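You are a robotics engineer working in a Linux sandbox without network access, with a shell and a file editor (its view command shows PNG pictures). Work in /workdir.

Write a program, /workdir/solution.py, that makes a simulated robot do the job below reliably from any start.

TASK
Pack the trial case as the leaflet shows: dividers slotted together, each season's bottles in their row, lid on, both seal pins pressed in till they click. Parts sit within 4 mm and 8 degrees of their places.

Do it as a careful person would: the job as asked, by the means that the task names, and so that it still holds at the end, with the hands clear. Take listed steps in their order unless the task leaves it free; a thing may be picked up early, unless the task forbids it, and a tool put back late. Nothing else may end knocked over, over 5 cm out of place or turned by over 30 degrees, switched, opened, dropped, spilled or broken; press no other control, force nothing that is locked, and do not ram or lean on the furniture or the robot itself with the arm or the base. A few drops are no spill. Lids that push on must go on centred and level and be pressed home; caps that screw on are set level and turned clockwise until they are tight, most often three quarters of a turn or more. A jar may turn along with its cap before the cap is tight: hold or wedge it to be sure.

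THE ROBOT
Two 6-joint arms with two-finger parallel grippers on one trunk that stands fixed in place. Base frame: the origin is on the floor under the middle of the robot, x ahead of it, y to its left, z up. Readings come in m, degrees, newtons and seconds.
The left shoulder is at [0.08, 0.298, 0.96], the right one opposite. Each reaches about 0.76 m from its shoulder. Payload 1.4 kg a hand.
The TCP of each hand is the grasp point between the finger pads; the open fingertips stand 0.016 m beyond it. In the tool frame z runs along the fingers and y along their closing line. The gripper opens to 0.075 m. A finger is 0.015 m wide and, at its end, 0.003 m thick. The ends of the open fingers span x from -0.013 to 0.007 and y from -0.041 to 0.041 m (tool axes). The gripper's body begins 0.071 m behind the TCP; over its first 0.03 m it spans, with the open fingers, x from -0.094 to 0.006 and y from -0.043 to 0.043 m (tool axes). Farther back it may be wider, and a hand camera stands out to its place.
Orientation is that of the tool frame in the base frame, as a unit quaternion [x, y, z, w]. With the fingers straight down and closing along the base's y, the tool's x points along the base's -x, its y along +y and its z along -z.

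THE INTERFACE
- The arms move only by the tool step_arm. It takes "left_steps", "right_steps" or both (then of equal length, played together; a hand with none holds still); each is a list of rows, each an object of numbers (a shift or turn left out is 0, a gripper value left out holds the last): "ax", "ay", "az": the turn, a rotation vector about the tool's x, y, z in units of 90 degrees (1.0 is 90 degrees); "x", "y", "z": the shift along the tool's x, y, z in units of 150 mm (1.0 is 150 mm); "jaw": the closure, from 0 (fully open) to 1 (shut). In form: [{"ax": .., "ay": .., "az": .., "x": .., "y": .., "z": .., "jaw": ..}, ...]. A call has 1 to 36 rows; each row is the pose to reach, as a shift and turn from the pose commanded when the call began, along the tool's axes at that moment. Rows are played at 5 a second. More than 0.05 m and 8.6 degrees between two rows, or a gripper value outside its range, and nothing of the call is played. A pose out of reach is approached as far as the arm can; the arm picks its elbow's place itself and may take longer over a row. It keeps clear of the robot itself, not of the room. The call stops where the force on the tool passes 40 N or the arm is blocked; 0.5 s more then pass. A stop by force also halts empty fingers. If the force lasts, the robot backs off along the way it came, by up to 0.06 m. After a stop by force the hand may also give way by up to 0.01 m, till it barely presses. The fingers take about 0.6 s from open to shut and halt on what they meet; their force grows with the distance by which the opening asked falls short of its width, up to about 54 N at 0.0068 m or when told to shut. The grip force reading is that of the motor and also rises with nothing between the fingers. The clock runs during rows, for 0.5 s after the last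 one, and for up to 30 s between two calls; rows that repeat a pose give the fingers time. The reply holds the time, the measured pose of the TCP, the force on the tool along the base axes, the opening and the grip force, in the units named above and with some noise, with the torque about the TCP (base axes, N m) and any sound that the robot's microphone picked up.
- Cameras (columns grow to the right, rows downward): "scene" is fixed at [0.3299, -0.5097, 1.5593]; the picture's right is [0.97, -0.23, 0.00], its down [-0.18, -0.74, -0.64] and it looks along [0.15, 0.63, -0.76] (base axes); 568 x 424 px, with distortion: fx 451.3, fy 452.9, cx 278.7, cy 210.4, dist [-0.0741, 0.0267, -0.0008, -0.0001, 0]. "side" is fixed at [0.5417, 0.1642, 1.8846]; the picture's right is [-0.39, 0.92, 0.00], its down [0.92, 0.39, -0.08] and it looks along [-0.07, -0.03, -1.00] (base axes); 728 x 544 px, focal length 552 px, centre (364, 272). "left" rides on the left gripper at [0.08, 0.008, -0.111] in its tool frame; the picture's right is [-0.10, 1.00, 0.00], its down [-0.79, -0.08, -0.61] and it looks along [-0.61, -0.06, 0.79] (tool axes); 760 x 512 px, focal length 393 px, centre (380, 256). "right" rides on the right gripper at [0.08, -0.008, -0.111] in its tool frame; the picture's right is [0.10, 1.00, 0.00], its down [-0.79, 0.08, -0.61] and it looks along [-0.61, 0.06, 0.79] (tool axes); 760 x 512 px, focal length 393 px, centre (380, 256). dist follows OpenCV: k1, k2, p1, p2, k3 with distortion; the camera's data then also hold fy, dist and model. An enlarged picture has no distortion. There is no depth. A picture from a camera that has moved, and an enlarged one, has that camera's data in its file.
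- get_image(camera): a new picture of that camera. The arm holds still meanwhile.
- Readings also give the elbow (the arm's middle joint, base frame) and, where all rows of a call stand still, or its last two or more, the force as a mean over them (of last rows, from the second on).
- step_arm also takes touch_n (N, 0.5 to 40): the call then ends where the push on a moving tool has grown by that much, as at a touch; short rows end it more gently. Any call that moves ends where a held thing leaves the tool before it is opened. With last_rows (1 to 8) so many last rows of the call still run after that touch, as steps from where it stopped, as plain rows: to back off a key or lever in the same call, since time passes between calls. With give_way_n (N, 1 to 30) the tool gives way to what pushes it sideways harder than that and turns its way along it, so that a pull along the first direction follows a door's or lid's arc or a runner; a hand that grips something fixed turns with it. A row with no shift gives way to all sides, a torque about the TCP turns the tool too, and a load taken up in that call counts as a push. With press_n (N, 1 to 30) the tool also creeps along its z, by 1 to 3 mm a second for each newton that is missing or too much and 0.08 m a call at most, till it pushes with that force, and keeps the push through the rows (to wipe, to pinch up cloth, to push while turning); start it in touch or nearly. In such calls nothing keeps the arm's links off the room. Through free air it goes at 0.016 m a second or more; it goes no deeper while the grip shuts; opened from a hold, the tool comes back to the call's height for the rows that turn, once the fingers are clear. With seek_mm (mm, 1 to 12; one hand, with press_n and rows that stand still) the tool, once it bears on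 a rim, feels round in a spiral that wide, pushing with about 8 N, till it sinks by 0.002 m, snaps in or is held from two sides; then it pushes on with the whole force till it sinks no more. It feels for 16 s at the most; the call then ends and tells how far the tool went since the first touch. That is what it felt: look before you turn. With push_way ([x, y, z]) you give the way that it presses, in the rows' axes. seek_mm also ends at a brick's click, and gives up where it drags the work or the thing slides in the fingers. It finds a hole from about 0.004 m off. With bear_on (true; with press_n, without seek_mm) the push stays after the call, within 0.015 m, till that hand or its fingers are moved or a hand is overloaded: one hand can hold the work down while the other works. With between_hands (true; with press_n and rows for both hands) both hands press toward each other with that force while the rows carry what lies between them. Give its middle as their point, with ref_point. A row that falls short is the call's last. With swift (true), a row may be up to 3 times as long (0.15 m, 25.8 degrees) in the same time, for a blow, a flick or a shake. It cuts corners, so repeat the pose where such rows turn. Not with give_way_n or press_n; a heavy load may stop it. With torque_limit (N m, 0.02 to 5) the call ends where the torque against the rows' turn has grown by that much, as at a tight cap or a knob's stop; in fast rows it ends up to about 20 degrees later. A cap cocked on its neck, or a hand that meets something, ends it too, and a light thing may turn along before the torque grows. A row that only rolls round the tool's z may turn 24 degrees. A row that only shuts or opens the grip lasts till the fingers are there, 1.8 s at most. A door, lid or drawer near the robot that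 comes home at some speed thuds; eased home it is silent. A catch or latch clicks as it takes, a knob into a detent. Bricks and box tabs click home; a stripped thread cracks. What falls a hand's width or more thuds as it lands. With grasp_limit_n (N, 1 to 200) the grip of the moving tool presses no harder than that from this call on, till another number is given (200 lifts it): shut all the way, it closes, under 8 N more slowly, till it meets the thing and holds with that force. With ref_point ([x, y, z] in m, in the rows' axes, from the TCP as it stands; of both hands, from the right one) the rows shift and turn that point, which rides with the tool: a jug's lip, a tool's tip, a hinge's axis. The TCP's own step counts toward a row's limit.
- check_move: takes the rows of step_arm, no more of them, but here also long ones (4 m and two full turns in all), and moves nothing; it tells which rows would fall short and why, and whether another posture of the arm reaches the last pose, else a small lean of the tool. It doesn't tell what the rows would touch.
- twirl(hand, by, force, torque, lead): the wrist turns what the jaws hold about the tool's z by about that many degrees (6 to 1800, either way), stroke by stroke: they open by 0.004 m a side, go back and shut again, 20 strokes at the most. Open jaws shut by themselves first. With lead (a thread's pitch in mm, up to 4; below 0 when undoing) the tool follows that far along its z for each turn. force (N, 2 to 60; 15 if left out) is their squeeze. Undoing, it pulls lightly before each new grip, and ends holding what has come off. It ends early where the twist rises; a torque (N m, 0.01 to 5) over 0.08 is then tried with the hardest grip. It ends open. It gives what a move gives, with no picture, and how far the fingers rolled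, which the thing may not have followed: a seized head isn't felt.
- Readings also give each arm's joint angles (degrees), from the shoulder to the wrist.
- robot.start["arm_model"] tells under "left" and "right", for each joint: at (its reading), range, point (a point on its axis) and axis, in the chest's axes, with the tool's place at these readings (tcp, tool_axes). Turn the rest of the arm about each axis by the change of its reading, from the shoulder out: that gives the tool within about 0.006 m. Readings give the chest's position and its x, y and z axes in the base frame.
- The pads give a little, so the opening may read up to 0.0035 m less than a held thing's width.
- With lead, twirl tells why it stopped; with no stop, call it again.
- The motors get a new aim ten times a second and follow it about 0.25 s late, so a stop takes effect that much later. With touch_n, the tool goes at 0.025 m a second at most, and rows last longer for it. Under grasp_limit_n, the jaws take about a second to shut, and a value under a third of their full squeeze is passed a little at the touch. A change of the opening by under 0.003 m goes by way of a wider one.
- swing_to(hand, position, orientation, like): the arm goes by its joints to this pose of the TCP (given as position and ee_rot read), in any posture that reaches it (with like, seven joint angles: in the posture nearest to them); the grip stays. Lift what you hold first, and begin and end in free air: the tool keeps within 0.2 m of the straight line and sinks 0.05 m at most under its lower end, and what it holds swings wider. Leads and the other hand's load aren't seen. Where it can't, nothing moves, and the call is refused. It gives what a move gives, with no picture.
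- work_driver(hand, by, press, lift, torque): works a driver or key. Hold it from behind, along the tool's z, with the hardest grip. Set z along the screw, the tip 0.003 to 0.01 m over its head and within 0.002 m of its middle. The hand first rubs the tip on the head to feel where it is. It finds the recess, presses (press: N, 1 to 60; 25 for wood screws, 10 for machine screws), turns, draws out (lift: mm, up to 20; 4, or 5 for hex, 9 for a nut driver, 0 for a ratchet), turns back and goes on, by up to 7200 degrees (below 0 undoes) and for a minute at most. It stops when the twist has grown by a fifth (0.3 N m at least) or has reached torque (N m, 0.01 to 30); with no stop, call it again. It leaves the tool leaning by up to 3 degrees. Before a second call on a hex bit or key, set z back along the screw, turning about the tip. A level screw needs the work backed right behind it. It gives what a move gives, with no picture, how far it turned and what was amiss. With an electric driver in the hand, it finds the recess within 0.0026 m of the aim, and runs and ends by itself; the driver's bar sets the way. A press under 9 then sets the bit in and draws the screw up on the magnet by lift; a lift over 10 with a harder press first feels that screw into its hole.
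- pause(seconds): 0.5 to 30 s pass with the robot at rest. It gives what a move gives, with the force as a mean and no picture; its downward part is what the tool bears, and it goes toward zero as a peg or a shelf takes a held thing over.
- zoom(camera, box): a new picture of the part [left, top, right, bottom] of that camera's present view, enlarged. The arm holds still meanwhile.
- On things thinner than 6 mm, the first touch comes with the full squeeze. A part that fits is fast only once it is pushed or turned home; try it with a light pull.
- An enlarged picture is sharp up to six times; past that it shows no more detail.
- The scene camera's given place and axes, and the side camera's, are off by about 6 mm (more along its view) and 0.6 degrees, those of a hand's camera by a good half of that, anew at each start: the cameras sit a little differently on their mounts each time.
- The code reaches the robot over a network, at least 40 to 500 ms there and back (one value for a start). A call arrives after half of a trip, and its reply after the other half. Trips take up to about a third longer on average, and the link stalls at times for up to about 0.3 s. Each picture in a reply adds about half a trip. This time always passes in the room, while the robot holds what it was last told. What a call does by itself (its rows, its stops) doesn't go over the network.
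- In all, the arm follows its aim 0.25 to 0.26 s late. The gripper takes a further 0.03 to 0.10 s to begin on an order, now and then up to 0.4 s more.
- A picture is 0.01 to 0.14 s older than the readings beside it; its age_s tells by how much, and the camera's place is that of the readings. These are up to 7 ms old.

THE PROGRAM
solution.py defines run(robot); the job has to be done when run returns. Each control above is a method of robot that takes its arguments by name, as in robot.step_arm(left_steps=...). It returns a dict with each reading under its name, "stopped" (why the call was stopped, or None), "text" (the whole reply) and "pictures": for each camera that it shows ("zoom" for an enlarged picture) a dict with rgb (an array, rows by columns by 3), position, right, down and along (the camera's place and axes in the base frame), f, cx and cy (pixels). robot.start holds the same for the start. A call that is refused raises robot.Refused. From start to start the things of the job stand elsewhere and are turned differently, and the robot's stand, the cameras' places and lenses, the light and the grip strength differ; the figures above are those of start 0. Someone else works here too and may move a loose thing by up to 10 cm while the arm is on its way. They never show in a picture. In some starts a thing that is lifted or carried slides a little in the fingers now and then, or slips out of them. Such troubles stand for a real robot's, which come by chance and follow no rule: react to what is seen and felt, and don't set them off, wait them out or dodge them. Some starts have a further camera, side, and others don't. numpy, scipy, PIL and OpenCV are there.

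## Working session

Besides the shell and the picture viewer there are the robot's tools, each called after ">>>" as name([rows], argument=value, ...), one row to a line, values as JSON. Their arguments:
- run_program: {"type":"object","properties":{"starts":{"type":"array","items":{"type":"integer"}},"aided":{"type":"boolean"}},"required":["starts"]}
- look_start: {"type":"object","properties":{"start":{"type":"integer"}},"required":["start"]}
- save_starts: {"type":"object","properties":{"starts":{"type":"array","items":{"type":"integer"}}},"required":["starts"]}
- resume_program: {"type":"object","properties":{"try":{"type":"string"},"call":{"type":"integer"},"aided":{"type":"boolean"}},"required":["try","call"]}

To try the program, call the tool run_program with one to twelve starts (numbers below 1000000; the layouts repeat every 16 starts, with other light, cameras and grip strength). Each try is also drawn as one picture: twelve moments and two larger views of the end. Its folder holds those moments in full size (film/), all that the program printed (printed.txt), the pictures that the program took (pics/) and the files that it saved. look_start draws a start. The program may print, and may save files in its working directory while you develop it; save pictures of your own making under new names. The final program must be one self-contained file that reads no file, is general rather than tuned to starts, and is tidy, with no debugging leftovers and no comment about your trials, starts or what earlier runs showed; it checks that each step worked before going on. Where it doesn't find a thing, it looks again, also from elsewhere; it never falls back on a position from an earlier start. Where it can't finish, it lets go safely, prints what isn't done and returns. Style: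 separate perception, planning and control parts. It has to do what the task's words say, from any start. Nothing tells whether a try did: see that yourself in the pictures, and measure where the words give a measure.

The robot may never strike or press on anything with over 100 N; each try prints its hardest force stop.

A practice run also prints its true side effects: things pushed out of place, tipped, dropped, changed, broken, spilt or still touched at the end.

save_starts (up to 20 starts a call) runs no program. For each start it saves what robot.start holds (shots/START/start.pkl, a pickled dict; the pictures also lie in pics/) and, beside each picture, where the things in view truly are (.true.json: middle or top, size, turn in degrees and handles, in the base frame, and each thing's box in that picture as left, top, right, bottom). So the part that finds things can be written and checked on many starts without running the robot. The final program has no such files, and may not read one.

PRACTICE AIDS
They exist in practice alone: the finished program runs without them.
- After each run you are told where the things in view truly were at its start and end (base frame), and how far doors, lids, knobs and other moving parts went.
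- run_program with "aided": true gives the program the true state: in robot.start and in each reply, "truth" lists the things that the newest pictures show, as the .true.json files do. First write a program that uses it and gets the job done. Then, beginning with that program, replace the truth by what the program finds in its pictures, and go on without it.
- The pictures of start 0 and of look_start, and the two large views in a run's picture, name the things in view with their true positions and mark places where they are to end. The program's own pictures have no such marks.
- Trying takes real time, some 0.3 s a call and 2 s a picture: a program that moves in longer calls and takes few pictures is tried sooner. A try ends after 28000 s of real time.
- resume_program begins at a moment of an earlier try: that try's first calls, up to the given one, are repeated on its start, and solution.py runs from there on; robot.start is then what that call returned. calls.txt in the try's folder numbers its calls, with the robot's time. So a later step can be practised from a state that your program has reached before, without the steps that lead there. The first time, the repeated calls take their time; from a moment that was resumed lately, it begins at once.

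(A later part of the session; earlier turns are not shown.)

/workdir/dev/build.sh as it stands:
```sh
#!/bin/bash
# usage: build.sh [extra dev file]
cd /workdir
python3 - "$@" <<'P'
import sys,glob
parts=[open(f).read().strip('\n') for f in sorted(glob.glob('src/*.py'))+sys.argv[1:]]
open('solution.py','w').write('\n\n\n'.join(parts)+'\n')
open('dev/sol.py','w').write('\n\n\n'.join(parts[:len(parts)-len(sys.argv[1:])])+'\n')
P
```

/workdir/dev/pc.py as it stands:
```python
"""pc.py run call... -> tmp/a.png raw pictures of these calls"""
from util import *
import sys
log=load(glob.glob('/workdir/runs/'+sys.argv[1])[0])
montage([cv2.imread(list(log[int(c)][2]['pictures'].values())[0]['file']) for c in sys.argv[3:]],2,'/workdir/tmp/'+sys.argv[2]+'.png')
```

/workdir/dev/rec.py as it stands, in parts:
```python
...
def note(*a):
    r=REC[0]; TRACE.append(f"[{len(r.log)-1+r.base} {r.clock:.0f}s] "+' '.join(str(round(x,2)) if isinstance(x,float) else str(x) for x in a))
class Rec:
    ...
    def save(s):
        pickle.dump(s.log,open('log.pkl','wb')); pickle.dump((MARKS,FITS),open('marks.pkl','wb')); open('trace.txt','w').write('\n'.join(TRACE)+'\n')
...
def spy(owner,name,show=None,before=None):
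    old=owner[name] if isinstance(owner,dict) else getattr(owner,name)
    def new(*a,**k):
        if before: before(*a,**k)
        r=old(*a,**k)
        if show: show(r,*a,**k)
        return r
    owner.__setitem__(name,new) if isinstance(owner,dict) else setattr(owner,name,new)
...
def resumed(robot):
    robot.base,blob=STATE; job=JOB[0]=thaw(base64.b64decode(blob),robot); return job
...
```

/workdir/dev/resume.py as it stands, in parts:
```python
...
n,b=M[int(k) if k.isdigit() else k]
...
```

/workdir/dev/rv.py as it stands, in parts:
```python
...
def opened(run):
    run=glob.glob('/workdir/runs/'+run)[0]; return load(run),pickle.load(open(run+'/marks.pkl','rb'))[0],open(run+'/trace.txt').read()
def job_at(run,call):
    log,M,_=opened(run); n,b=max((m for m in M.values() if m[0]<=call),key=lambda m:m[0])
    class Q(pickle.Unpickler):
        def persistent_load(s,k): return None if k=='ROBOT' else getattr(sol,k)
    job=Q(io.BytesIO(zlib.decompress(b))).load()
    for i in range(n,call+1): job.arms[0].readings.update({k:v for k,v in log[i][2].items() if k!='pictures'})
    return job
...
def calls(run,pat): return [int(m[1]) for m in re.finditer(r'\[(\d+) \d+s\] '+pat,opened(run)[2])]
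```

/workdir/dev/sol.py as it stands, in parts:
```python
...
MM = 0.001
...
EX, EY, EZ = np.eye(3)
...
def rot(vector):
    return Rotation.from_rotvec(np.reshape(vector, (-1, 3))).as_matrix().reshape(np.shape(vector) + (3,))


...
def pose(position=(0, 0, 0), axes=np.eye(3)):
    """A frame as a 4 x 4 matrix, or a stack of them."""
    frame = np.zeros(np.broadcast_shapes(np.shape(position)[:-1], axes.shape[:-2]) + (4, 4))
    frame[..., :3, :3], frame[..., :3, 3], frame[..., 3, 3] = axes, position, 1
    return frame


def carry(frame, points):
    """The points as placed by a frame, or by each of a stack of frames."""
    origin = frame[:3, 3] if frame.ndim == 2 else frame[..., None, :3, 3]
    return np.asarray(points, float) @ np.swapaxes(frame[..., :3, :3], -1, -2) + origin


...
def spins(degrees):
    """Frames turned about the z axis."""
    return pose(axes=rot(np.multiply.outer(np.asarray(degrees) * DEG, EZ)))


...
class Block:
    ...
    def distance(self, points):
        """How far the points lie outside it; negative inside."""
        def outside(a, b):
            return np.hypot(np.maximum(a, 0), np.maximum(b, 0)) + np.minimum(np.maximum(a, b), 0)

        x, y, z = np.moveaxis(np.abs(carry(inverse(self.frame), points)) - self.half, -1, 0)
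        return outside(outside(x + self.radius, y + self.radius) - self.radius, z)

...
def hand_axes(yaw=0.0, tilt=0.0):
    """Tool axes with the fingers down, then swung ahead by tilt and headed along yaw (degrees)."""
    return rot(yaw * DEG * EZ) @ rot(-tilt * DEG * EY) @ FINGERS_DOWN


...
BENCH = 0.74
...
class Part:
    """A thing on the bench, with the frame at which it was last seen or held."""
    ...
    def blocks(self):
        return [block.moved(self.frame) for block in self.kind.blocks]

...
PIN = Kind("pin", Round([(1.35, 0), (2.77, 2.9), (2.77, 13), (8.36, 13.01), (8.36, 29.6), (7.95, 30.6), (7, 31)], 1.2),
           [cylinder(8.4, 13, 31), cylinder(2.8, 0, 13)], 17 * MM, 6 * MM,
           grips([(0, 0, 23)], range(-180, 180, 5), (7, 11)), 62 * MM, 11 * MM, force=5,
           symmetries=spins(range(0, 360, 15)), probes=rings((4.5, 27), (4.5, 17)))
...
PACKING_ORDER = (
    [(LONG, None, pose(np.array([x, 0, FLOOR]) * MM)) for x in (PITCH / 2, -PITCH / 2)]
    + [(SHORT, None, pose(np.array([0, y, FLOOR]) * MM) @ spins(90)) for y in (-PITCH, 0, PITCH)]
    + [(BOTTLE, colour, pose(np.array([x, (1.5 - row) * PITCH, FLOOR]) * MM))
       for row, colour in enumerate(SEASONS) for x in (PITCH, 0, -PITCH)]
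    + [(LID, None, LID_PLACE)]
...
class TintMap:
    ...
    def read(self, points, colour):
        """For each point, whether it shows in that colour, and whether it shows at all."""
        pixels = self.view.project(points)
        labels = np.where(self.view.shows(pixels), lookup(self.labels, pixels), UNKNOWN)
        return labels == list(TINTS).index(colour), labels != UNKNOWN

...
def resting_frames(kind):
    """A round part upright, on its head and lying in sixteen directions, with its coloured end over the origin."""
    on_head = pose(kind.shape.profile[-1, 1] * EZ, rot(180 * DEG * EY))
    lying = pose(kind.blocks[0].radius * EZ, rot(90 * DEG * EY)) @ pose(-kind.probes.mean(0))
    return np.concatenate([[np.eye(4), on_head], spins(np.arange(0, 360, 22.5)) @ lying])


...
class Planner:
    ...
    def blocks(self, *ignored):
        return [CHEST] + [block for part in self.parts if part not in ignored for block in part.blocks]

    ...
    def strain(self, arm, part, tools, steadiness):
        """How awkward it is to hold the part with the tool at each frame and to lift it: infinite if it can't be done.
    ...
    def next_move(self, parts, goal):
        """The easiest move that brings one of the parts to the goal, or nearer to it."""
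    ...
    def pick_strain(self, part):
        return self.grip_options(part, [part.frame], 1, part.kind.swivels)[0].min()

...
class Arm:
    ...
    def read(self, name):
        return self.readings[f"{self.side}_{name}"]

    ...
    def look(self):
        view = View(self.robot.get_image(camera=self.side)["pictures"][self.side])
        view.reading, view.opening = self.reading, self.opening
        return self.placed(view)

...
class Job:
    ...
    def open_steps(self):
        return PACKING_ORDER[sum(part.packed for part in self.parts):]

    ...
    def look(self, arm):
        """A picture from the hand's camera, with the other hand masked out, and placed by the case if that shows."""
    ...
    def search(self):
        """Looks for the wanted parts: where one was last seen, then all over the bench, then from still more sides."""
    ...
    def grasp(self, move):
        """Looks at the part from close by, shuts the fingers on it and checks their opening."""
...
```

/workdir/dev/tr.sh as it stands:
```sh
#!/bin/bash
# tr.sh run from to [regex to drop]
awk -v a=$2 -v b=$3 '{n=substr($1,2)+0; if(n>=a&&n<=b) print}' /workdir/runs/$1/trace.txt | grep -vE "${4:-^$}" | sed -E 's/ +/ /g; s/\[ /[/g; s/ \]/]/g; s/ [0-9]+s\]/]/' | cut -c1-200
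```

View /workdir/tmp/a.png

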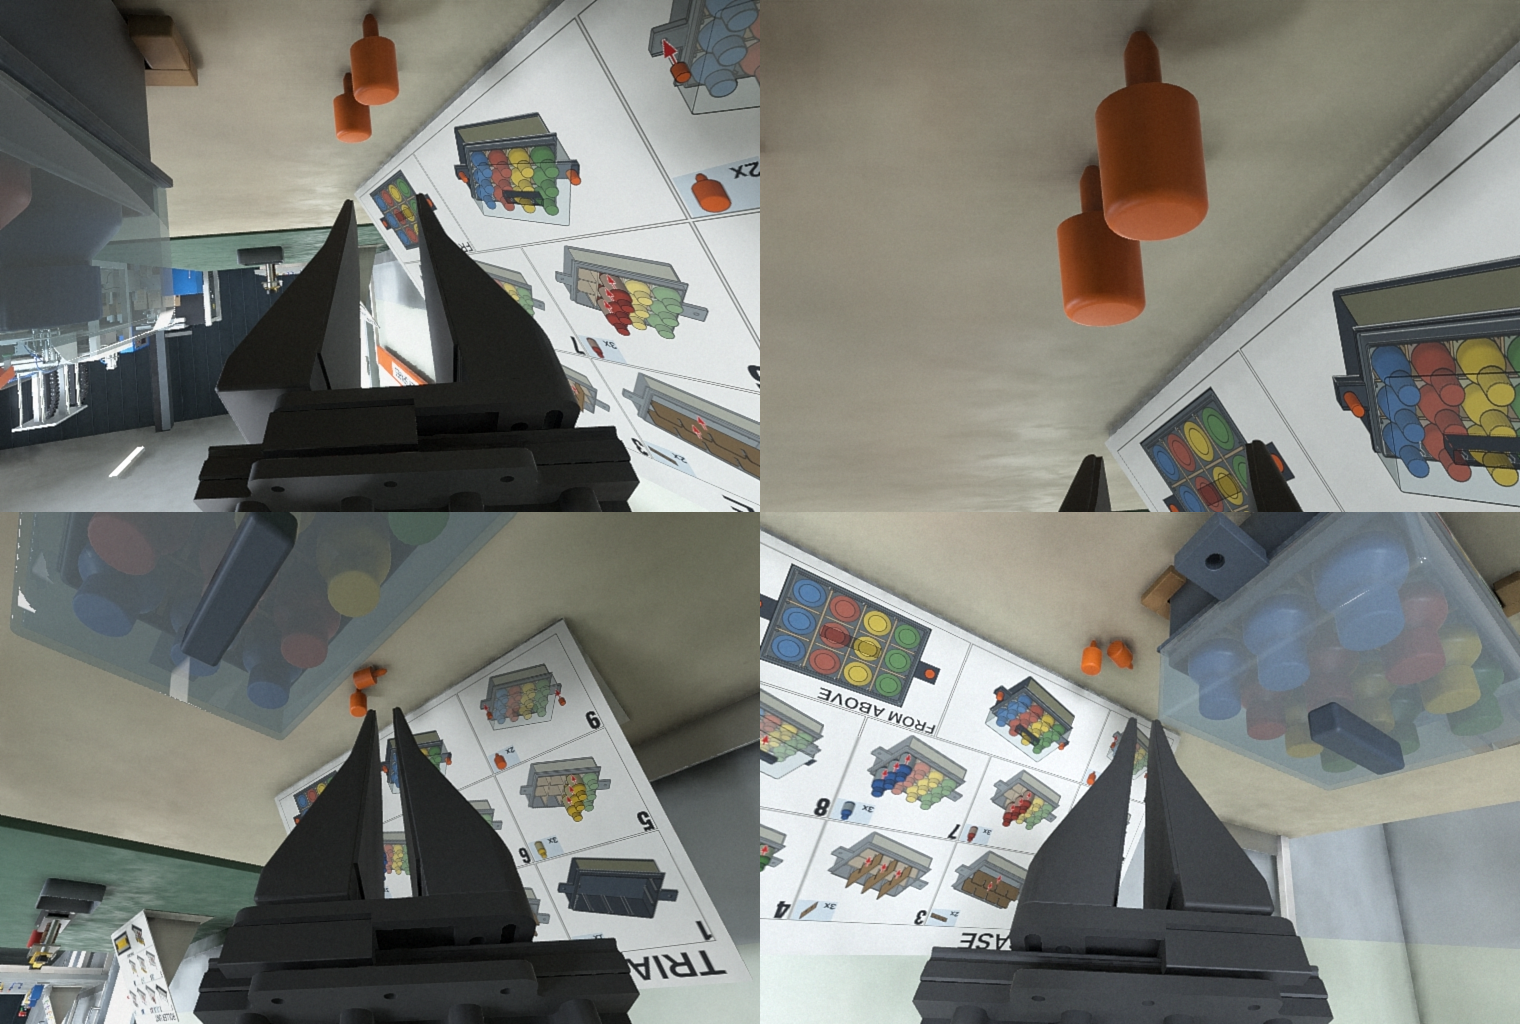

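View /workdir/tmp/b.png

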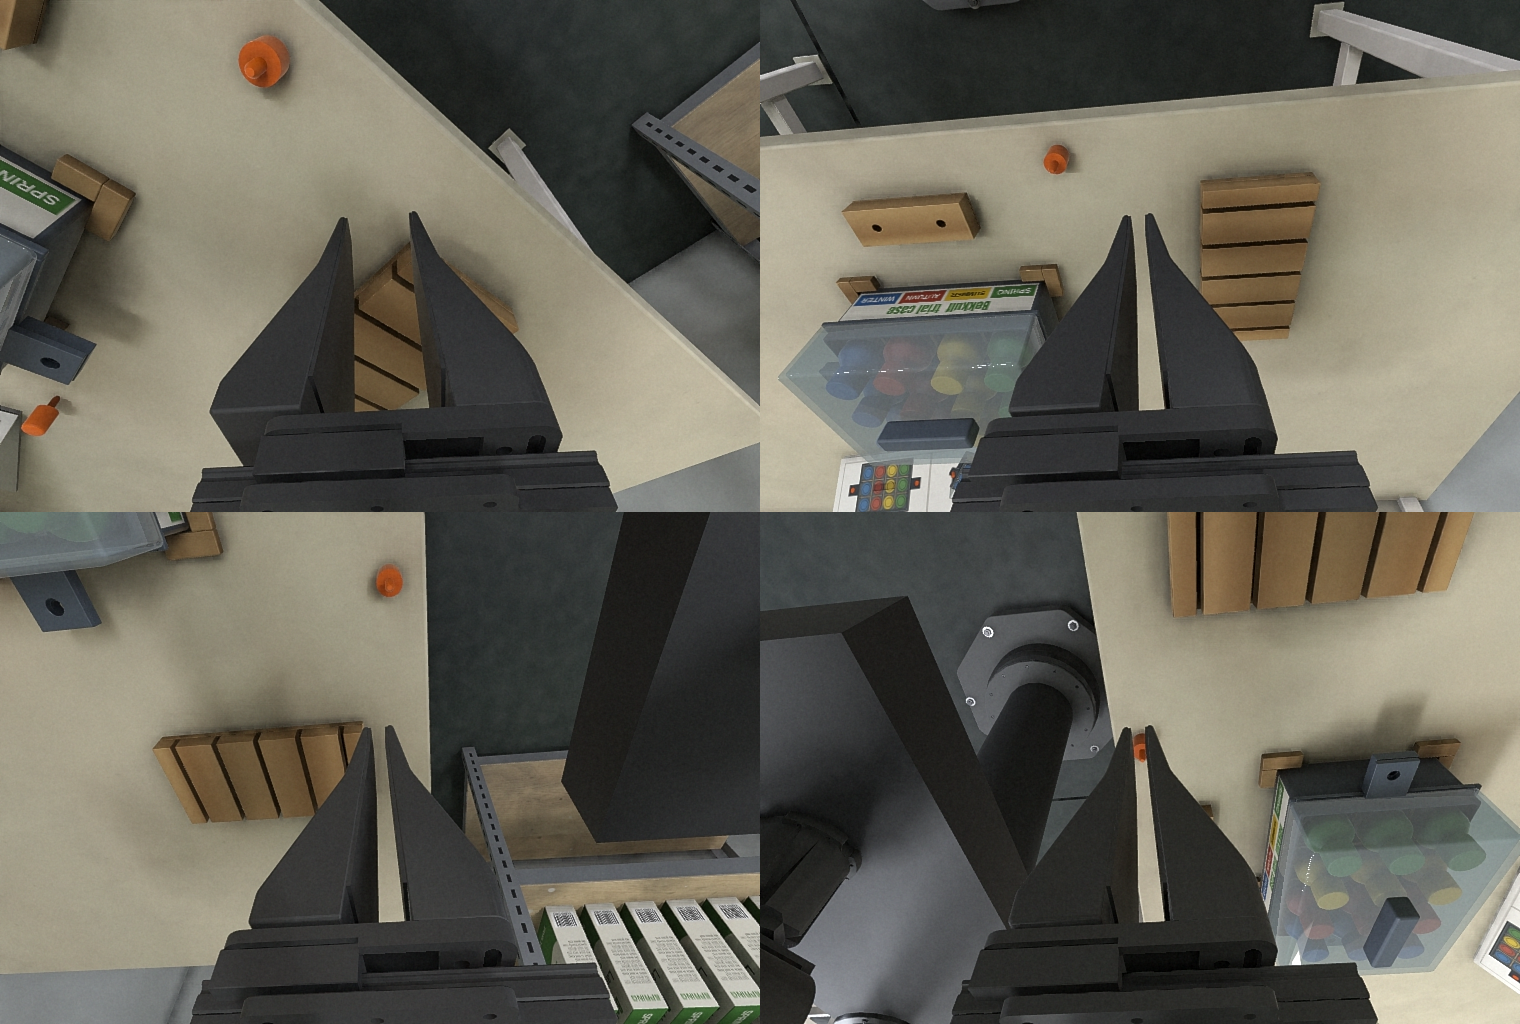

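```bash
cd /workdir && python3 - <<'E'
import glob,re
for r in sorted(glob.glob('runs/02[2-9]_*')+glob.glob('runs/030*')):
    try: t=open(r+'/trace.txt').read()
    except: continue
    for m in re.finditer(r'\[(\d+) \d+s\] PICK pin orange (\S+) (\S+) \[(.*?)\] (h\S+ t\S+) -> \[(.*?)\] (h\S+ t\S+) ?(\w*)',t):
        p=[round(float(x)) for x in m[4].split()]
        if p[2]>40 or m[3]=='inf': continue
        rest=t[m.end():]
        s=re.search(r'SIGHT grasp pin (.*)',rest); f=re.search(r'fingers 0.0 (\S+)|MISHAP (.*)',rest)
        sv=s[1].strip('[]').split()[:3]
        print(r[5:].replace('start',''),m[1],m[2][0],m[3],p,m[5],m[8],'seen',' '.join(sv),'|',f[1] or f[2])
E
```

```text
022_11 611 l 1.17 [-144, 185, 0] h15 t5  seen -144.6 184.7 0.8 | 15.6
022_11 666 l 3.81 [-111, 110, 0] h0 t45  seen -113.2 112. 0.1 | 15.4
022_37 535 l 2.91 [-163, -61, 0] h75 t0  seen -164.3 -62.3 3.2 | 15.7
022_37 584 r 2.14 [-70, -369, 0] h15 t40  seen -68.1 -368.3 -0.6 | 15.7
022_44 525 l 4.16 [155, -70, 0] h-75 t50  seen 156.1 -70.4 -2.7 | 15.7
022_44 600 r 3.53 [152, -112, 0] h45 t50  seen 151.2 -110.1 -2. | 15.7
022_45 548 l 1.61 [-36, 172, 0] h-15 t30  seen -34.7 173. -0.9 | 15.6
022_45 596 r 2.06 [-182, 85, 0] h60 t35  seen -184.3 86. 1.1 | 15.6
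022_47 608 l 1.93 [-151, 191, 0] h15 t30  seen -151.3 191.8 0.1 | 15.5
022_47 663 r 2.66 [-154, 87, 0] h60 t40  seen -153.5 86.8 1. | 15.5
022_7 528 l 1.18 [-74, -168, 0] h-30 t5  seen -74.4 -167.2 0.9 | 15.2
022_7 651 l 2.17 [-151, -28, 6] h-76 t0  seen -150.3 -27.5 7.2 | 15.6
022_7 720 l 2.97 [158, 66, 0] h-30 t30  seen 158.9 66.9 -1.1 | 15.6
023_44 525 l 4.16 [155, -70, 0] h-75 t50  seen 156.4 -70. -2.6 | 15.7
024_48 553 l 1.49 [-160, 176, 0] h15 t10  seen -160.9 176.9 -0. | 15.6
024_48 603 l 3.8 [-2, 166, 0] h-15 t50  seen -3. 167.6 -0.4 | 15.6
024_49 523 l 1.01 [-146, 84, 0] h75 t0  seen -146. 84.5 1.8 | 15.6
024_49 579 l 1.96 [137, -40, 0] h90 t0  seen 139.1 -38.9 -0.3 | 15.6
024_52 498 l 1.28 [-113, 142, 0] h30 t10  seen -112.9 142. 0.1 | 15.6
024_52 550 r 2.56 [-120, 77, 0] h75 t35  seen -122.1 77. 1.1 | 15.6
024_54 52 l 6.0 [115, 13, 0] h0 t30 ASIDE seen 115. 12.6 -0.5 | 15.6
024_54 527 l 1.43 [-133, 111, 0] h60 t5  seen -133.8 111.3 0.2 | 15.6
024_54 576 r 4.45 [-149, 27, 5] h60 t30  seen -150.4 27.7 6.5 | 15.6
024_57 542 l 1.37 [-114, 140, 0] h30 t5  seen -114.7 139.9 0.1 | 15.4
024_57 594 l 8.01 [-146, 146, 8] h93 t0 ASIDE seen -145. 147.1 8.2 | 15.7
024_57 629 r 4.59 [-128, -171, 11] h136 t-40  seen -128. -171.6 10.6 | 15.7
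024_62 628 l 2.03 [-108, -74, 0] h0 t35  seen -107.9 -74.4 2.2 | 15.4
024_62 696 r 2.56 [16, -300, 0] h15 t40  seen 15.5 -299.4 -0.8 | 15.4
027_48 553 l 1.81 [-130, 101, 0] h0 t30  seen NO | the pin isn't where it was
027_48 563 l 1.51 [-161, 176, 0] h15 t0  seen -161.1 176.7 0.5 | 15.6
027_48 672 l 3.81 [-2, 166, 0] h-15 t50  seen -3. 168. -0.4 | 15.6
029_64 580 l 1.53 [-160, 176, 0] h15 t0  seen -161.2 176.8 1.2 | 15.4
029_64 648 l 3.83 [-2, 166, 0] h-15 t50  seen -3.1 167.7 -0.4 | 15.6
029_66 506 l 1.33 [-190, 0, 0] h0 t5  seen -192.3 0.8 2.6 | 15.6
029_66 554 r 2.38 [-139, 79, 0] h75 t35  seen -141.4 81. 0.6 | 15.6
029_67 525 l 1.09 [-187, 203, 0] h45 t5  seen -188.4 202.7 1.4 | 15.5
029_67 575 l 3.26 [154, 125, 0] h-30 t40  seen 154. 127.7 -2.9 | 15.6
029_72 520 l 1.09 [-106, 169, 0] h15 t5  seen -106.1 170.1 0.5 | 15.6
029_72 570 l 1.38 [-136, 121, 0] h60 t10  seen -136.4 121.5 0.4 | 15.6
029_74 518 l 1.26 [-130, 114, 0] h60 t10  seen -129.9 116. 0.2 | 15.7
029_74 572 r 2.84 [-120, -66, 0] h75 t35  seen -121. -64.5 0.7 | 15.7
029_79 653 l 1.89 [-151, 191, 0] h15 t-5  seen -153.3 191. 1.8 | 15.7
029_79 706 r 2.61 [-154, 86, 0] h60 t40  seen NO | the pin isn't where it was
029_79 717 l 8.99 [-55, 147, 8] h36 t5 ASIDE seen -54. 147.1 7.8 | 15.7
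029_79 753 r 5.06 [-136, -171, 10] h135 t-40  seen -135.7 -171.5 9.8 | 15.7
030_81 487 l 1.08 [-146, 84, 0] h75 t0  seen -145.7 84.9 1.3 | 15.6
030_81 536 l 1.98 [136, -40, 0] h90 t0  seen 139. -38.6 0.1 | 15.6
030_83 524 l 1.02 [-187, 203, 0] h45 t0  seen NO | the pin isn't where it was
030_83 534 l 1.91 [154, 126, 0] h-15 t30  seen 154.7 125.1 -3.5 | 15.4
030_84 496 l 1.35 [-113, 143, 0] h75 t5  seen -113.4 141.7 -0.5 | 15.5
030_84 550 r 2.6 [-120, 77, 0] h75 t35  seen -120.8 76.1 1.1 | 15.3
030_86 52 l 6.01 [115, 13, 0] h0 t30 ASIDE seen 114.9 12.4 -0.8 | 15.4
030_86 553 l 1.53 [-134, 111, 0] h60 t5  seen -133.8 111. 0. | 15.4
030_86 602 r 4.45 [-149, 28, 5] h60 t30  seen -150.6 28.5 6.7 | 15.7
030_87 506 l 1.13 [-74, -168, 0] h-30 t10  seen -74.1 -167.9 1.2 | 15.5
030_87 558 l 3.01 [158, 67, 0] h-30 t30  seen 159.4 67. -0.4 | 15.6
030_88 484 l 1.12 [-106, 169, 0] h15 t10  seen -106.5 171.1 0.5 | 15.5
030_88 533 l 1.65 [-136, 122, 0] h60 t10  seen -135.9 122.8 0.1 | 15.5
030_89 543 l 1.31 [-114, 140, 0] h30 t5  seen -115.2 139.5 0.7 | 15.3
030_89 601 l 8.28 [-146, 146, 8] h93 t-0 ASIDE seen -144.6 146.8 8.5 | 15.5
030_89 634 r 5.06 [-128, -177, 10] h135 t-40  seen -128.2 -178.1 9.7 | 15.7
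030_91 557 l 1.23 [-144, 184, 0] h15 t5  seen NO | the pin isn't where it was
030_91 567 l 2.19 [-111, 110, 0] h105 t0  seen -110.6 111. -0.2 | 15.5
030_91 618 l 8.43 [-106, 170, 8] h-5 t5 ASIDE seen -105.3 168.5 7.8 | 15.7
030_91 651 r 5.51 [-153, -163, 10] h-45 t-41  seen -153.6 -162.8 10.9 | 15.4
030_92 496 l 4.18 [155, -70, 0] h-75 t50  seen 156.5 -68.9 -3.1 | 0.0
030_92 510 l 4.83 [152, -112, 0] h-75 t50  seen 154.2 -111. -2.6 | 15.4
030_93 489 l 1.64 [-35, 172, 0] h-15 t30  seen -35.3 173.1 -0.8 | 15.4
030_93 536 r 2.21 [-182, 85, 0] h45 t30  seen -183.9 85.4 0.5 | 15.4
030_94 554 l 2.12 [-108, -74, 0] h0 t35  seen -109.9 -73.5 0.2 | 15.3
030_94 603 r 2.58 [16, -300, 0] h15 t40  seen 15.8 -298.9 -0.7 | 15.3
```

```bash
cd /workdir && cat dev/resume.py; cat dev/e9.py | head -40; cat src/f_kinematics.py | sed -n 1,100p
```

```text
"""resume.py run mark [python line]: appends the job state of that mark to solution.py"""
import sys,pickle,base64,glob
run=glob.glob(f'/workdir/runs/{sys.argv[1]}')[0]; M=pickle.load(open(run+'/marks.pkl','rb'))[0]; k=sys.argv[2]
n,b=M[int(k) if k.isdigit() else k]
open('/workdir/solution.py','a').write(f"\nSTATE=({n},{base64.b64encode(b)!r})\n"+'\n'.join(sys.argv[3:])+'\n'); print(run,'call',n)
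STATE=None; MODE='handcase'
def main(robot):
    if MODE=='handcase':
        old=Job.case_sightings
        Job.case_sightings=lambda j: itertools.islice(old(j),2,None)
        job=Job(robot); job.survey(); note('WANTED',dict(job.wanted())); print(len(job.parts),job.case.frame[:3,3]/MM); return
    job=resumed(robot)
    if MODE=='pinshift':
        for p in job.parts:
            if p.kind is PIN: p.frame=shifted(p.frame,np.array([0.03,-0.075,0])); break
    if MODE=='giveup':
        oldi=Arm.insert
        Arm.insert=lambda a,T,*x: False if norm((T[:3,3]-job.case.frame[:3,3])[:2])<0.11 else oldi(a,T,*x)
        Job.ASIDES=Job.ASIDES[:1]
    try: job.pack()
    except Mishap as m: print('stopped',m)
    job.withdraw()
    print('mishaps',sum('MISHAP' in t for t in TRACE),len(job.open_steps()))
# ======================================================================================
# Planning: the arms' reach and errors
# ======================================================================================


class Linkage:
    """An arm's joints: a swivel, three parallel hinges, a side hinge and a roll."""

    JOINTS = [0, 1, 3, 4, 5, 6]
    STIFFNESS = np.array([80, 80, 80, 11, 11, 11])  # N m per radian

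    def __init__(self, start, side):
        model = start["arm_model"][side]
        chest = pose(start["chest position"], np.array(start["chest axes"]).T)
        self.angles = np.array(model["at"])[self.JOINTS] * DEG
        self.limits = np.array(model["range"])[self.JOINTS] * DEG
        self.points = carry(chest, model["point"])[self.JOINTS]
        self.axes = unit(np.array(model["axis"])[self.JOINTS] @ chest[:3, :3].T)
        self.tool = chest @ pose(model["tcp"], rot(rotvec(np.array(model["tool_axes"]).T)))
        self.foot, shoulder, elbow, wrist, side_hinge, roll = self.points
        crossing = roll + self.axes[5] * (self.axes[5] @ (side_hinge - roll))
        self.shoulder = np.array([norm((shoulder - self.foot)[:2]), shoulder[2]])
        self.lengths = norm(elbow - shoulder), norm(wrist - elbow), norm(crossing - wrist)
        self.crossing = carry(inverse(self.tool), crossing)
        angles, _, axes, _ = self.posture(self.tool)
        self.signs = np.sign(np.sum(axes * self.axes, -1))
        self.zeros = self.angles - self.signs * angles

    def posture(self, tools):
        """Geometric joint angles, joint places and axes for tool frames, and the length the arm has to spare."""
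        upper, fore, hand = self.lengths
        fingers, closing = tools[..., :3, 2], tools[..., :3, 1]
        crossing = tools[..., :3, :3] @ self.crossing + tools[..., :3, 3]
        out = unit((crossing - self.foot) * [1, 1, 0])
        hinge = np.cross(EZ, out)
        side = unit(np.cross(hinge, fingers))
        link = np.cross(side, hinge)
        wrist = crossing - hand * link
        shoulder = self.foot * [1, 1, 0] + self.shoulder[0] * out + self.shoulder[1] * EZ
        span = norm(wrist - shoulder)
        bend = np.arccos(np.clip((span ** 2 - upper ** 2 - fore ** 2) / (2 * upper * fore), -1, 1))

        def angle(v, a, b):
            return np.arctan2(np.sum(v * b, -1), np.sum(v * a, -1))

        lift = angle(wrist - shoulder, EZ, out) - np.arctan2(fore * np.sin(bend), upper + fore * np.cos(bend))
        elbow = shoulder + upper * (np.sin(lift)[..., None] * out + np.cos(lift)[..., None] * EZ)
        angles = [angle(out, EX, EY), lift, bend, wrap(angle(link, EZ, out) - lift - bend),
                  angle(fingers, link, -hinge), angle(closing, np.cross(fingers, side), -side)]
        places = [np.broadcast_to(self.foot, wrist.shape), shoulder, elbow, wrist, crossing, crossing]
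        axes = [np.broadcast_to(EZ, wrist.shape), hinge, hinge, hinge, side, fingers]
        return np.stack(angles, -1), np.stack(places, -2), np.stack(axes, -2), upper + fore - span

    def joints(self, tools):
        return self.zeros + self.signs * self.posture(tools)[0]

    def tools(self, joints):
        """The tool frames for these joint angles."""
        frames = np.eye(4)
        for point, axis, turn in zip(self.points, self.axes, (joints - self.angles).T):
            frames = frames @ pose(point, rot(np.multiply.outer(turn, axis))) @ pose(-point)
        return frames @ self.tool

    def ease(self, tools):
        """How far inside its reach the arm is: 0 at a joint's end, fully stretched or folded up, 1 well within."""
        angles, _, _, spare = self.posture(tools)
        angles = self.zeros + self.signs * angles
        room = np.minimum(angles - self.limits[:, 0], self.limits[:, 1] - angles).min(-1)
        camera_room = norm((tools[..., :3, :3] @ CAMERA + tools[..., :3, 3] - self.foot)[..., :2]) - 0.09
        return np.min([room / (20 * DEG), spare / 0.05, camera_room / 0.05], axis=0)

    def within_reach(self, tools):
        """The tool frames, leaned outward a little and then drawn in where they would be out of reach."""
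        _, _, axes, spare = self.posture(tools)
        hinge = axes[..., 3, :]
        shift, lean = 0, np.clip((spare[..., None] - 4 * MM) / 0.22, -3 * DEG, 0)
        for _ in range(7):
            tools = nudged(tools, np.concatenate([shift * np.cross(hinge, EZ), lean * hinge], -1))
            shift = np.minimum(self.posture(tools)[3][..., None] - 4 * MM, 0)
            lean = np.minimum(self.limits[3, 1] - 2 * DEG - self.joints(tools)[..., 3:4], 0) / 4
        return self.tools(np.clip(self.joints(tools), self.limits[:, 0] + DEG, self.limits[:, 1] - DEG))

    def balls(self, tools):
        """Middles and radii of balls that cover the wrist, its motor and the arm."""
        _, places, axes, _ = self.posture(tools)
        _, shoulder, elbow, wrist, crossing, _ = np.moveaxis(places, -2, 0)
        middles = [crossing - 0.055 * axes[..., 4, :], (shoulder + elbow) / 2]
        middles += [wrist + share * (elbow - wrist) for share in np.linspace(0, 1, 5)]
        return np.stack(middles, -2), np.full(len(middles), 0.045)

    def error_slopes(self, tools):
        """The twist of the tool for each joint's offset, and for the sag of shoulder and elbow under gravity."""
        _, places, axes, _ = self.posture(tools)
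        slopes = np.concatenate([np.cross(axes, tools[..., None, :3, 3] - places), axes], -1)
        levers = norm((places[..., 4:5, :] - places[..., 1:3, :])[..., :2]) / 0.4
        return np.swapaxes(np.concatenate([slopes, slopes[..., 1:3, :] * levers[..., None]], -2), -1, -2)

    def give(self, tools):
        """The twist by which the tool yields to an upward force of one newton."""
        slopes = self.error_slopes(tools)[..., :6]
```

```bash
cd /workdir && export OMP_NUM_THREADS=1 && dev/build.sh && cat > dev/t8.py <<'E'
"""coverage of plans for moved/toppled pins: t8.py out n"""
from rv import *
import sys,time
RUNS={}
for r in sorted(glob.glob('/workdir/runs/02[249]_*')+glob.glob('/workdir/runs/030*')):
    if os.path.exists(r+'/trace.txt'): RUNS[int(r.split('start')[1])%16]=os.path.basename(r)
def cases(n):
    for L,run in sorted(RUNS.items()):
        c=[c for c in calls(run,'PICK pin') if c>200][0]; job=job_at(run,c); first=job_at(run,60); opened.cache_clear()
        rng=np.random.default_rng(L); pins=[p for p in job.parts if p.kind is PIN]
        for k,pin in enumerate(pins):
            home=pin.frame.copy(); other=pins[1-k]; job.parts.remove(other)
            for i in range(n):
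                for _ in range(200):
                    d=rng.uniform(.04,.1)*rot(rng.uniform(0,7)*EZ)@EX*(i%4>0)+.022*rot(rng.uniform(0,7)*EZ)@EX
                    p=np.r_[(home[:3,3]+d)[:2],BENCH]
                    if p[0]>job.case.frame[0,3]-.21 and min(b.distance(p+.01*EZ) for b in job.planner.blocks(pin))>.02 and min(b.distance(p+.05*EZ) for b in job.planner.blocks(pin))>.015: break
                head=rng.random()<.25; a=rng.uniform(0,360)
                pin.frame=pose(p)@spins(a)@resting_frames(PIN)[1 if head else 2]
                yield L,job,pin,head,a,((p-job.case.frame[:3,3])/MM)[:2].round().astype(int)
            pin.frame=home; job.parts.append(other)
if __name__=='__main__':
    out=open('/workdir/tmp/'+sys.argv[1],'w')
    for L,job,pin,head,a,p in cases(int(sys.argv[2])):
        t=time.time(); m=job.planner.next_move([pin],job.case.frame@PACKING_ORDER[-1][2])
        print(L,*p,'head' if head else 'lie',round(a),round(job.planner.pick_strain(pin),1),round(m.cost,1),round(time.time()-t,1),file=out,flush=True)
E
cp dev/sol.py tmp/sol_029.py; cd dev; nohup python3 t8.py cov0.txt 8 >/workdir/tmp/cov0.err 2>&1 &
sleep 45; cat /workdir/tmp/cov0.txt /workdir/tmp/cov0.err
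cd /workdir; cat > dev/e10.py <<'E'
STATE=None
def main(robot):
    job=resumed(robot); left,right=job.arms
    def snap(r,a,*x,**k):
        v=a.look(); note('SNAP')
    spy(Arm,'head_for',snap); spy(Arm,'set_fingers',snap)
    goal=job.case.frame@job.open_steps()[0][2]
    move=job.planner.next_move([p for p in job.parts if p.kind is PIN],goal)
    job.grasp(move)
E
dev/build.sh dev/rec.py dev/e10.py && python3 dev/resume.py 030_start92 18
```

```text
/workdir/runs/030_start92 call 496
```

>>> resume_program(try="030_start92", call=496)

```text
start 92: the program ran to its end; ended at 967 s after 13 calls; force stops 0; side effects: trial seal1 is still touched; picture: runs/031_start92/film.png
truly, at the start (base frame, m): long divider middle [0.443, 0.44, 0.774], turned -90.0 degrees; long divider middle [0.479, 0.44, 0.774], turned -90.0 degrees; short divider middle [0.335, 0.44, 0.774], turned -90.0 degrees; short divider middle [0.371, 0.44, 0.774], turned -90.0 degrees; short divider middle [0.407, 0.44, 0.774], turned -90.0 degrees; spring feed bottle middle [0.619, 0.132, 0.789], turned -31.0 degrees; spring feed bottle middle [0.582, -0.038, 0.789], turned 146.0 degrees; spring feed bottle middle [0.353, -0.026, 0.789], turned 47.0 degrees; summer feed bottle middle [0.462, -0.033, 0.789], turned -16.0 degrees; summer feed bottle middle [0.325, -0.117, 0.789], turned -100.0 degrees; summer feed bottle middle [0.366, -0.209, 0.789], turned -78.0 degrees; autumn feed bottle middle [0.277, -0.293, 0.789], turned -27.0 degrees; autumn feed bottle middle [0.515, -0.283, 0.789], turned 123.0 degrees; autumn feed bottle middle [0.283, 0.039, 0.789], turned 79.0 degrees; winter feed bottle middle [0.397, -0.116, 0.789], turned -16.0 degrees; winter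 feed bottle middle [0.428, -0.341, 0.789], turned -97.0 degrees
truly, at the end (base frame, m): long divider middle [0.504, 0.15, 0.772], turned 90.0 degrees; long divider middle [0.458, 0.15, 0.772], turned 90.0 degrees; short divider middle [0.48, 0.104, 0.772], turned 179.0 degrees; short divider middle [0.481, 0.15, 0.772], turned 180.0 degrees; short divider middle [0.481, 0.196, 0.772], turned 179.0 degrees; spring feed bottle middle [0.483, 0.219, 0.793], turned -47.0 degrees; spring feed bottle middle [0.437, 0.218, 0.793], turned 146.0 degrees; spring feed bottle middle [0.527, 0.218, 0.793], turned 92.0 degrees; summer feed bottle middle [0.48, 0.174, 0.793], turned 74.0 degrees; summer feed bottle middle [0.528, 0.171, 0.793], turned -115.0 degrees; summer feed bottle middle [0.436, 0.175, 0.793], turned -94.0 degrees; autumn feed bottle middle [0.436, 0.127, 0.793], turned -57.0 degrees; autumn feed bottle middle [0.482, 0.129, 0.793], turned 168.0 degrees; autumn feed bottle middle [0.527, 0.126, 0.793], turned 78.0 degrees; winter feed bottle middle [0.527, 0.08, 0.793], turned -32.0 degrees; winter feed bottle middle [0.481, 0.082, 0.793], turned -37.0 degrees
```

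```bash
cd /workdir; ls runs | tail -2; wc -l tmp/cov0.txt; cat tmp/cov0.err; dev/tr.sh $(ls runs | tail -1) 0 999
```

```text
030_start94
031_start92
29 tmp/cov0.txt
[496] PICK pin orange left 4.18 [154.9 -70.3 0.] h-75 t50 -> [0. 122.5 47.5] h-31 t50 
[498] cam left [0.3 0.1 -0.7 0.1 -0.1 -0.] sup 0.61 n 41
[499] fit 0 locate pin [1.7 1.7 -3.8 -0. 0.3 -0.] sup 0.95 n 94 at [156.5 -68.6 -3.8 -0. 0.3 0.7]
[499] SIGHT grasp pin [156.6 -68.7 -3.5 -0. 0.2 0.7]
[500] go hover left miss [0.3 -1.8 0.4 -0.1 -0.3 -0.1] lag [0.4 -2.2 4.2] F [-0.4 -1. 0.9] 
[501] SNAP
[501] go hovered left miss [0.3 -1.8 0.4 -0.1 -0.3 -0.1] F [-0.4 -1. 0.9]
[502] go settle left miss [-1.4 -0.1 -1. 0.2 0.4 -0.4] lag [-0.9 -2.3 3.] F [-2.8 1.1 1.2] 
[503] SNAP
[504] go settle left miss [-1.1 0.3 -5.1 -0.2 0.3 -0.] lag [-2. -1.8 -2.1] F [-3.2 0.3 -0.7] 
[505] SNAP
[506] go settle left miss [-0.2 -0. -1.1 0. 0.2 -0.] lag [-2.2 -1.8 -3.2] F [0.2 -1.2 -0.3] 
[507] SNAP
[508] fingers 0.0 15.6 54.1
[509] SNAP
[509] real 43.68 cpu 17.32
```

```bash
cd /workdir/dev; cat ../tmp/cov0.txt | head -40; ps aux | grep t8 | head -3; python3 pc.py 031_start92 a 5 7 11 13
```

```text
0 -141 181 head 293 1.3 inf 48.1
0 -196 70 lie 337 1.2 8.2 52.1
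0 -52 170 head 263 1.4 inf 47.3
0 -130 149 lie 152 1.7 8.7 7.9
0 -162 153 lie 222 1.2 8.7 8.4
0 -172 73 lie 49 1.3 6.3 11.4
0 -71 176 lie 206 1.2 8.6 7.8
0 -208 140 lie 320 1.2 8.2 55.2
0 15 178 lie 283 1.9 8.6 49.8
0 70 167 lie 54 5.1 10.5 46.8
0 46 145 head 146 2.5 inf 44.3
0 25 180 lie 242 2.8 9.1 44.1
0 -22 178 head 226 1.6 inf 43.9
0 -79 180 lie 153 1.4 8.7 5.5
0 77 223 lie 273 3.1 9.3 42.1
0 71 215 lie 348 2.5 9.5 55.8
1 -131 108 lie 112 1.4 5.8 12.0
1 -106 65 lie 10 inf inf 66.7
1 -185 126 lie 270 1.3 6.2 11.0
1 -179 87 lie 261 1.4 7.8 10.7
1 -133 109 lie 186 inf inf 61.2
1 -194 93 lie 307 1.4 8.0 63.1
1 -141 154 lie 184 1.3 8.4 60.9
1 -80 151 lie 283 1.4 8.3 51.9
1 140 -23 head 308 2.0 inf 51.3
1 204 -62 lie 3 inf inf 50.2
1 180 -129 lie 77 3.3 9.2 57.5
1 217 -82 head 174 3.1 inf 62.4
1 123 -63 head 242 2.1 inf 60.6
agent    11466  0.0  0.0   4320  2656 ?        S    10:26   0:00 grep t8
```

View /workdir/tmp/a.png

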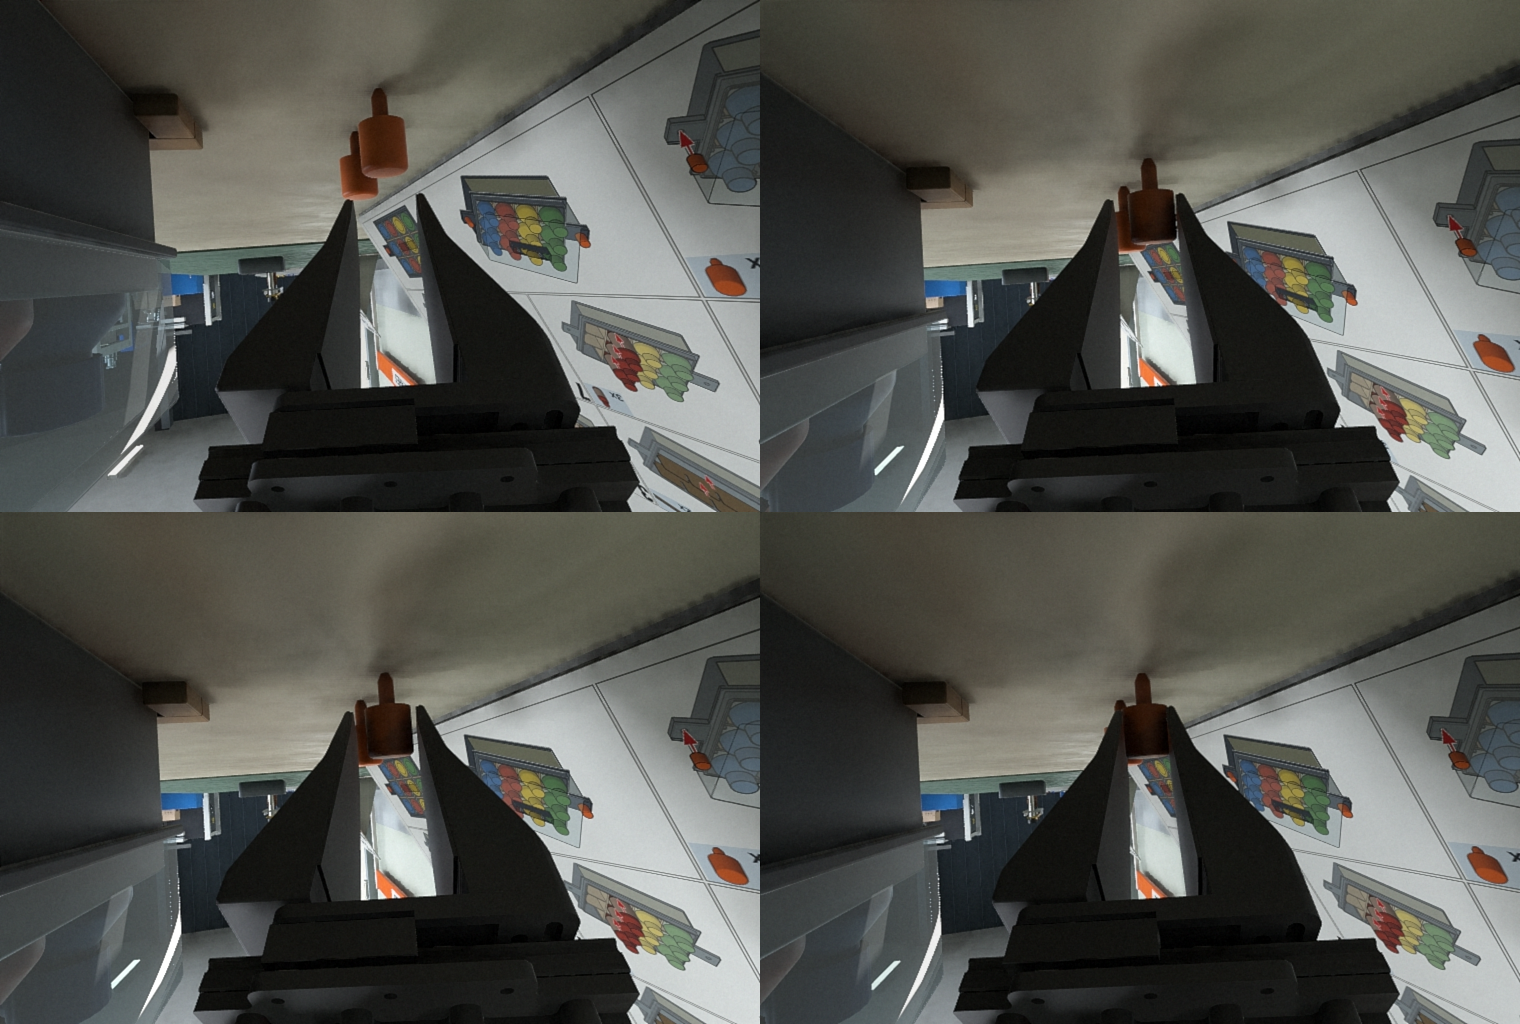

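```bash
pkill -f t8.py; cd /workdir/dev; export OMP_NUM_THREADS=1; cat > t9.py <<'E'
from t8 import *
import copy
R=[]
for L,job,pin,head,a,p in cases(12):
    P=job.planner; row=[L,*p,head,round(a)]
    for sw,w,c in ((0,),23,23),((-20,-10,10,20),29,22),((90,80,100,65,115),37,15.5):
        k=copy.copy(PIN); k.width=w*MM-k.slack; q=Part(k,pin.frame); i=job.parts.index(pin); job.parts[i]=q
        pt=carry(pin.frame,c*MM*EZ); ys=np.arange(0,360,15) if head else [a+s+f for s in sw for f in (0,180)]
        T=np.array([pose(pt,hand_axes(y,t))@pose(np.array([2,0,-d])*MM) for y in ys for t in range(-40,66,5) for d in (7,11)])
        row.append(min(P.strain(arm,q,T,1).min() for arm in job.arms)); job.parts[i]=pin
    R.append(row)
R=np.array(R,float); np.save('/workdir/tmp/cov.npy',R)
for h in 0,1:
    S=R[R[:,3]==h]; print(h,len(S),np.isinf(S[:,5]).mean(),np.isinf(S[:,5:7].min(1)).mean(),np.isinf(S[:,[5,7]].min(1)).mean(),np.isinf(S[:,5:].min(1)).mean())
for r in R[np.isinf(R[:,5])]: print(*r[:5].astype(int),r[6:])
E
time python3 t9.py
```

```text
Still running in the background as job /tmp/bash_jobs.1000/cc98e12d1eb9 (pid 11485).
```

```bash
cat /tmp/bash_jobs.1000/cc98e12d1eb9/stdout /tmp/bash_jobs.1000/cc98e12d1eb9/stderr
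```

```text
0 285 0.16842105263157894 0.09473684210526316 0.08421052631578947 0.056140350877192984
1 99 0.06060606060606061 0.010101010101010102 0.010101010101010102 0.010101010101010102
0 77 223 0 273 [5.2 2.4]
0 114 150 0 84 [inf 2.7]
0 106 183 0 299 [3.8 2.6]
1 -106 65 0 10 [inf inf]
1 -133 109 0 186 [inf 1.3]
1 154 -125 0 312 [2.7 2.3]
1 183 -75 0 71 [3.2 inf]
1 149 -28 0 152 [inf 2.5]
1 150 -117 0 132 [2.6 2.4]
1 214 -25 0 273 [3.5 inf]
2 -106 48 0 244 [inf 2.8]
2 -109 54 0 88 [3.1 2.5]
3 158 147 0 45 [inf 2.5]
3 112 69 0 7 [inf inf]
3 176 129 0 268 [inf 2.7]
3 125 78 0 140 [3.1 inf]
3 230 194 0 146 [4.  5.8]
4 -162 87 0 155 [1.8 1.3]
4 -138 89 0 172 [2.3 1.4]
5 -105 -43 0 317 [inf inf]
5 -109 -5 0 57 [inf inf]
6 -143 7 0 300 [inf inf]
6 -132 42 0 72 [inf inf]
6 -170 35 0 118 [inf inf]
7 269 60 0 168 [inf inf]
7 231 99 0 356 [inf inf]
7 109 62 0 185 [2.8 inf]
7 135 95 0 56 [3.3 2. ]
7 138 58 0 230 [4.1 2.1]
7 170 8 0 86 [3.4 inf]
10 -51 130 0 207 [inf  2.]
10 -108 -47 0 138 [2.8 inf]
12 168 -110 0 309 [5.3 inf]
12 138 -81 0 150 [inf inf]
12 109 -76 0 68 [inf inf]
12 176 -68 0 23 [inf 4.9]
12 160 -171 0 79 [inf 3.4]
12 163 -92 0 256 [inf inf]
12 124 -120 0 80 [4.3 inf]
12 179 -79 0 247 [inf inf]
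12 165 24 0 25 [inf 3.1]
12 170 -103 0 112 [inf inf]
12 187 -41 1 188 [3.4 1.6]
12 189 -103 0 166 [inf inf]
12 122 -18 1 3 [inf inf]
12 173 -113 1 260 [3.6 1.8]
12 185 -139 1 336 [3.5 1.7]
12 180 -61 1 45 [3.4 1.5]
12 130 -107 1 298 [3.1 1.5]
12 110 -96 0 197 [inf inf]
13 21 223 0 147 [2.  1.9]
14 9 -251 0 108 [2.9 2.1]
14 81 -336 0 116 [3.5 2.5]
15 -112 37 0 89 [inf 2.3]

real	10m20.787s
user	10m13.965s
sys	0m1.602s
```

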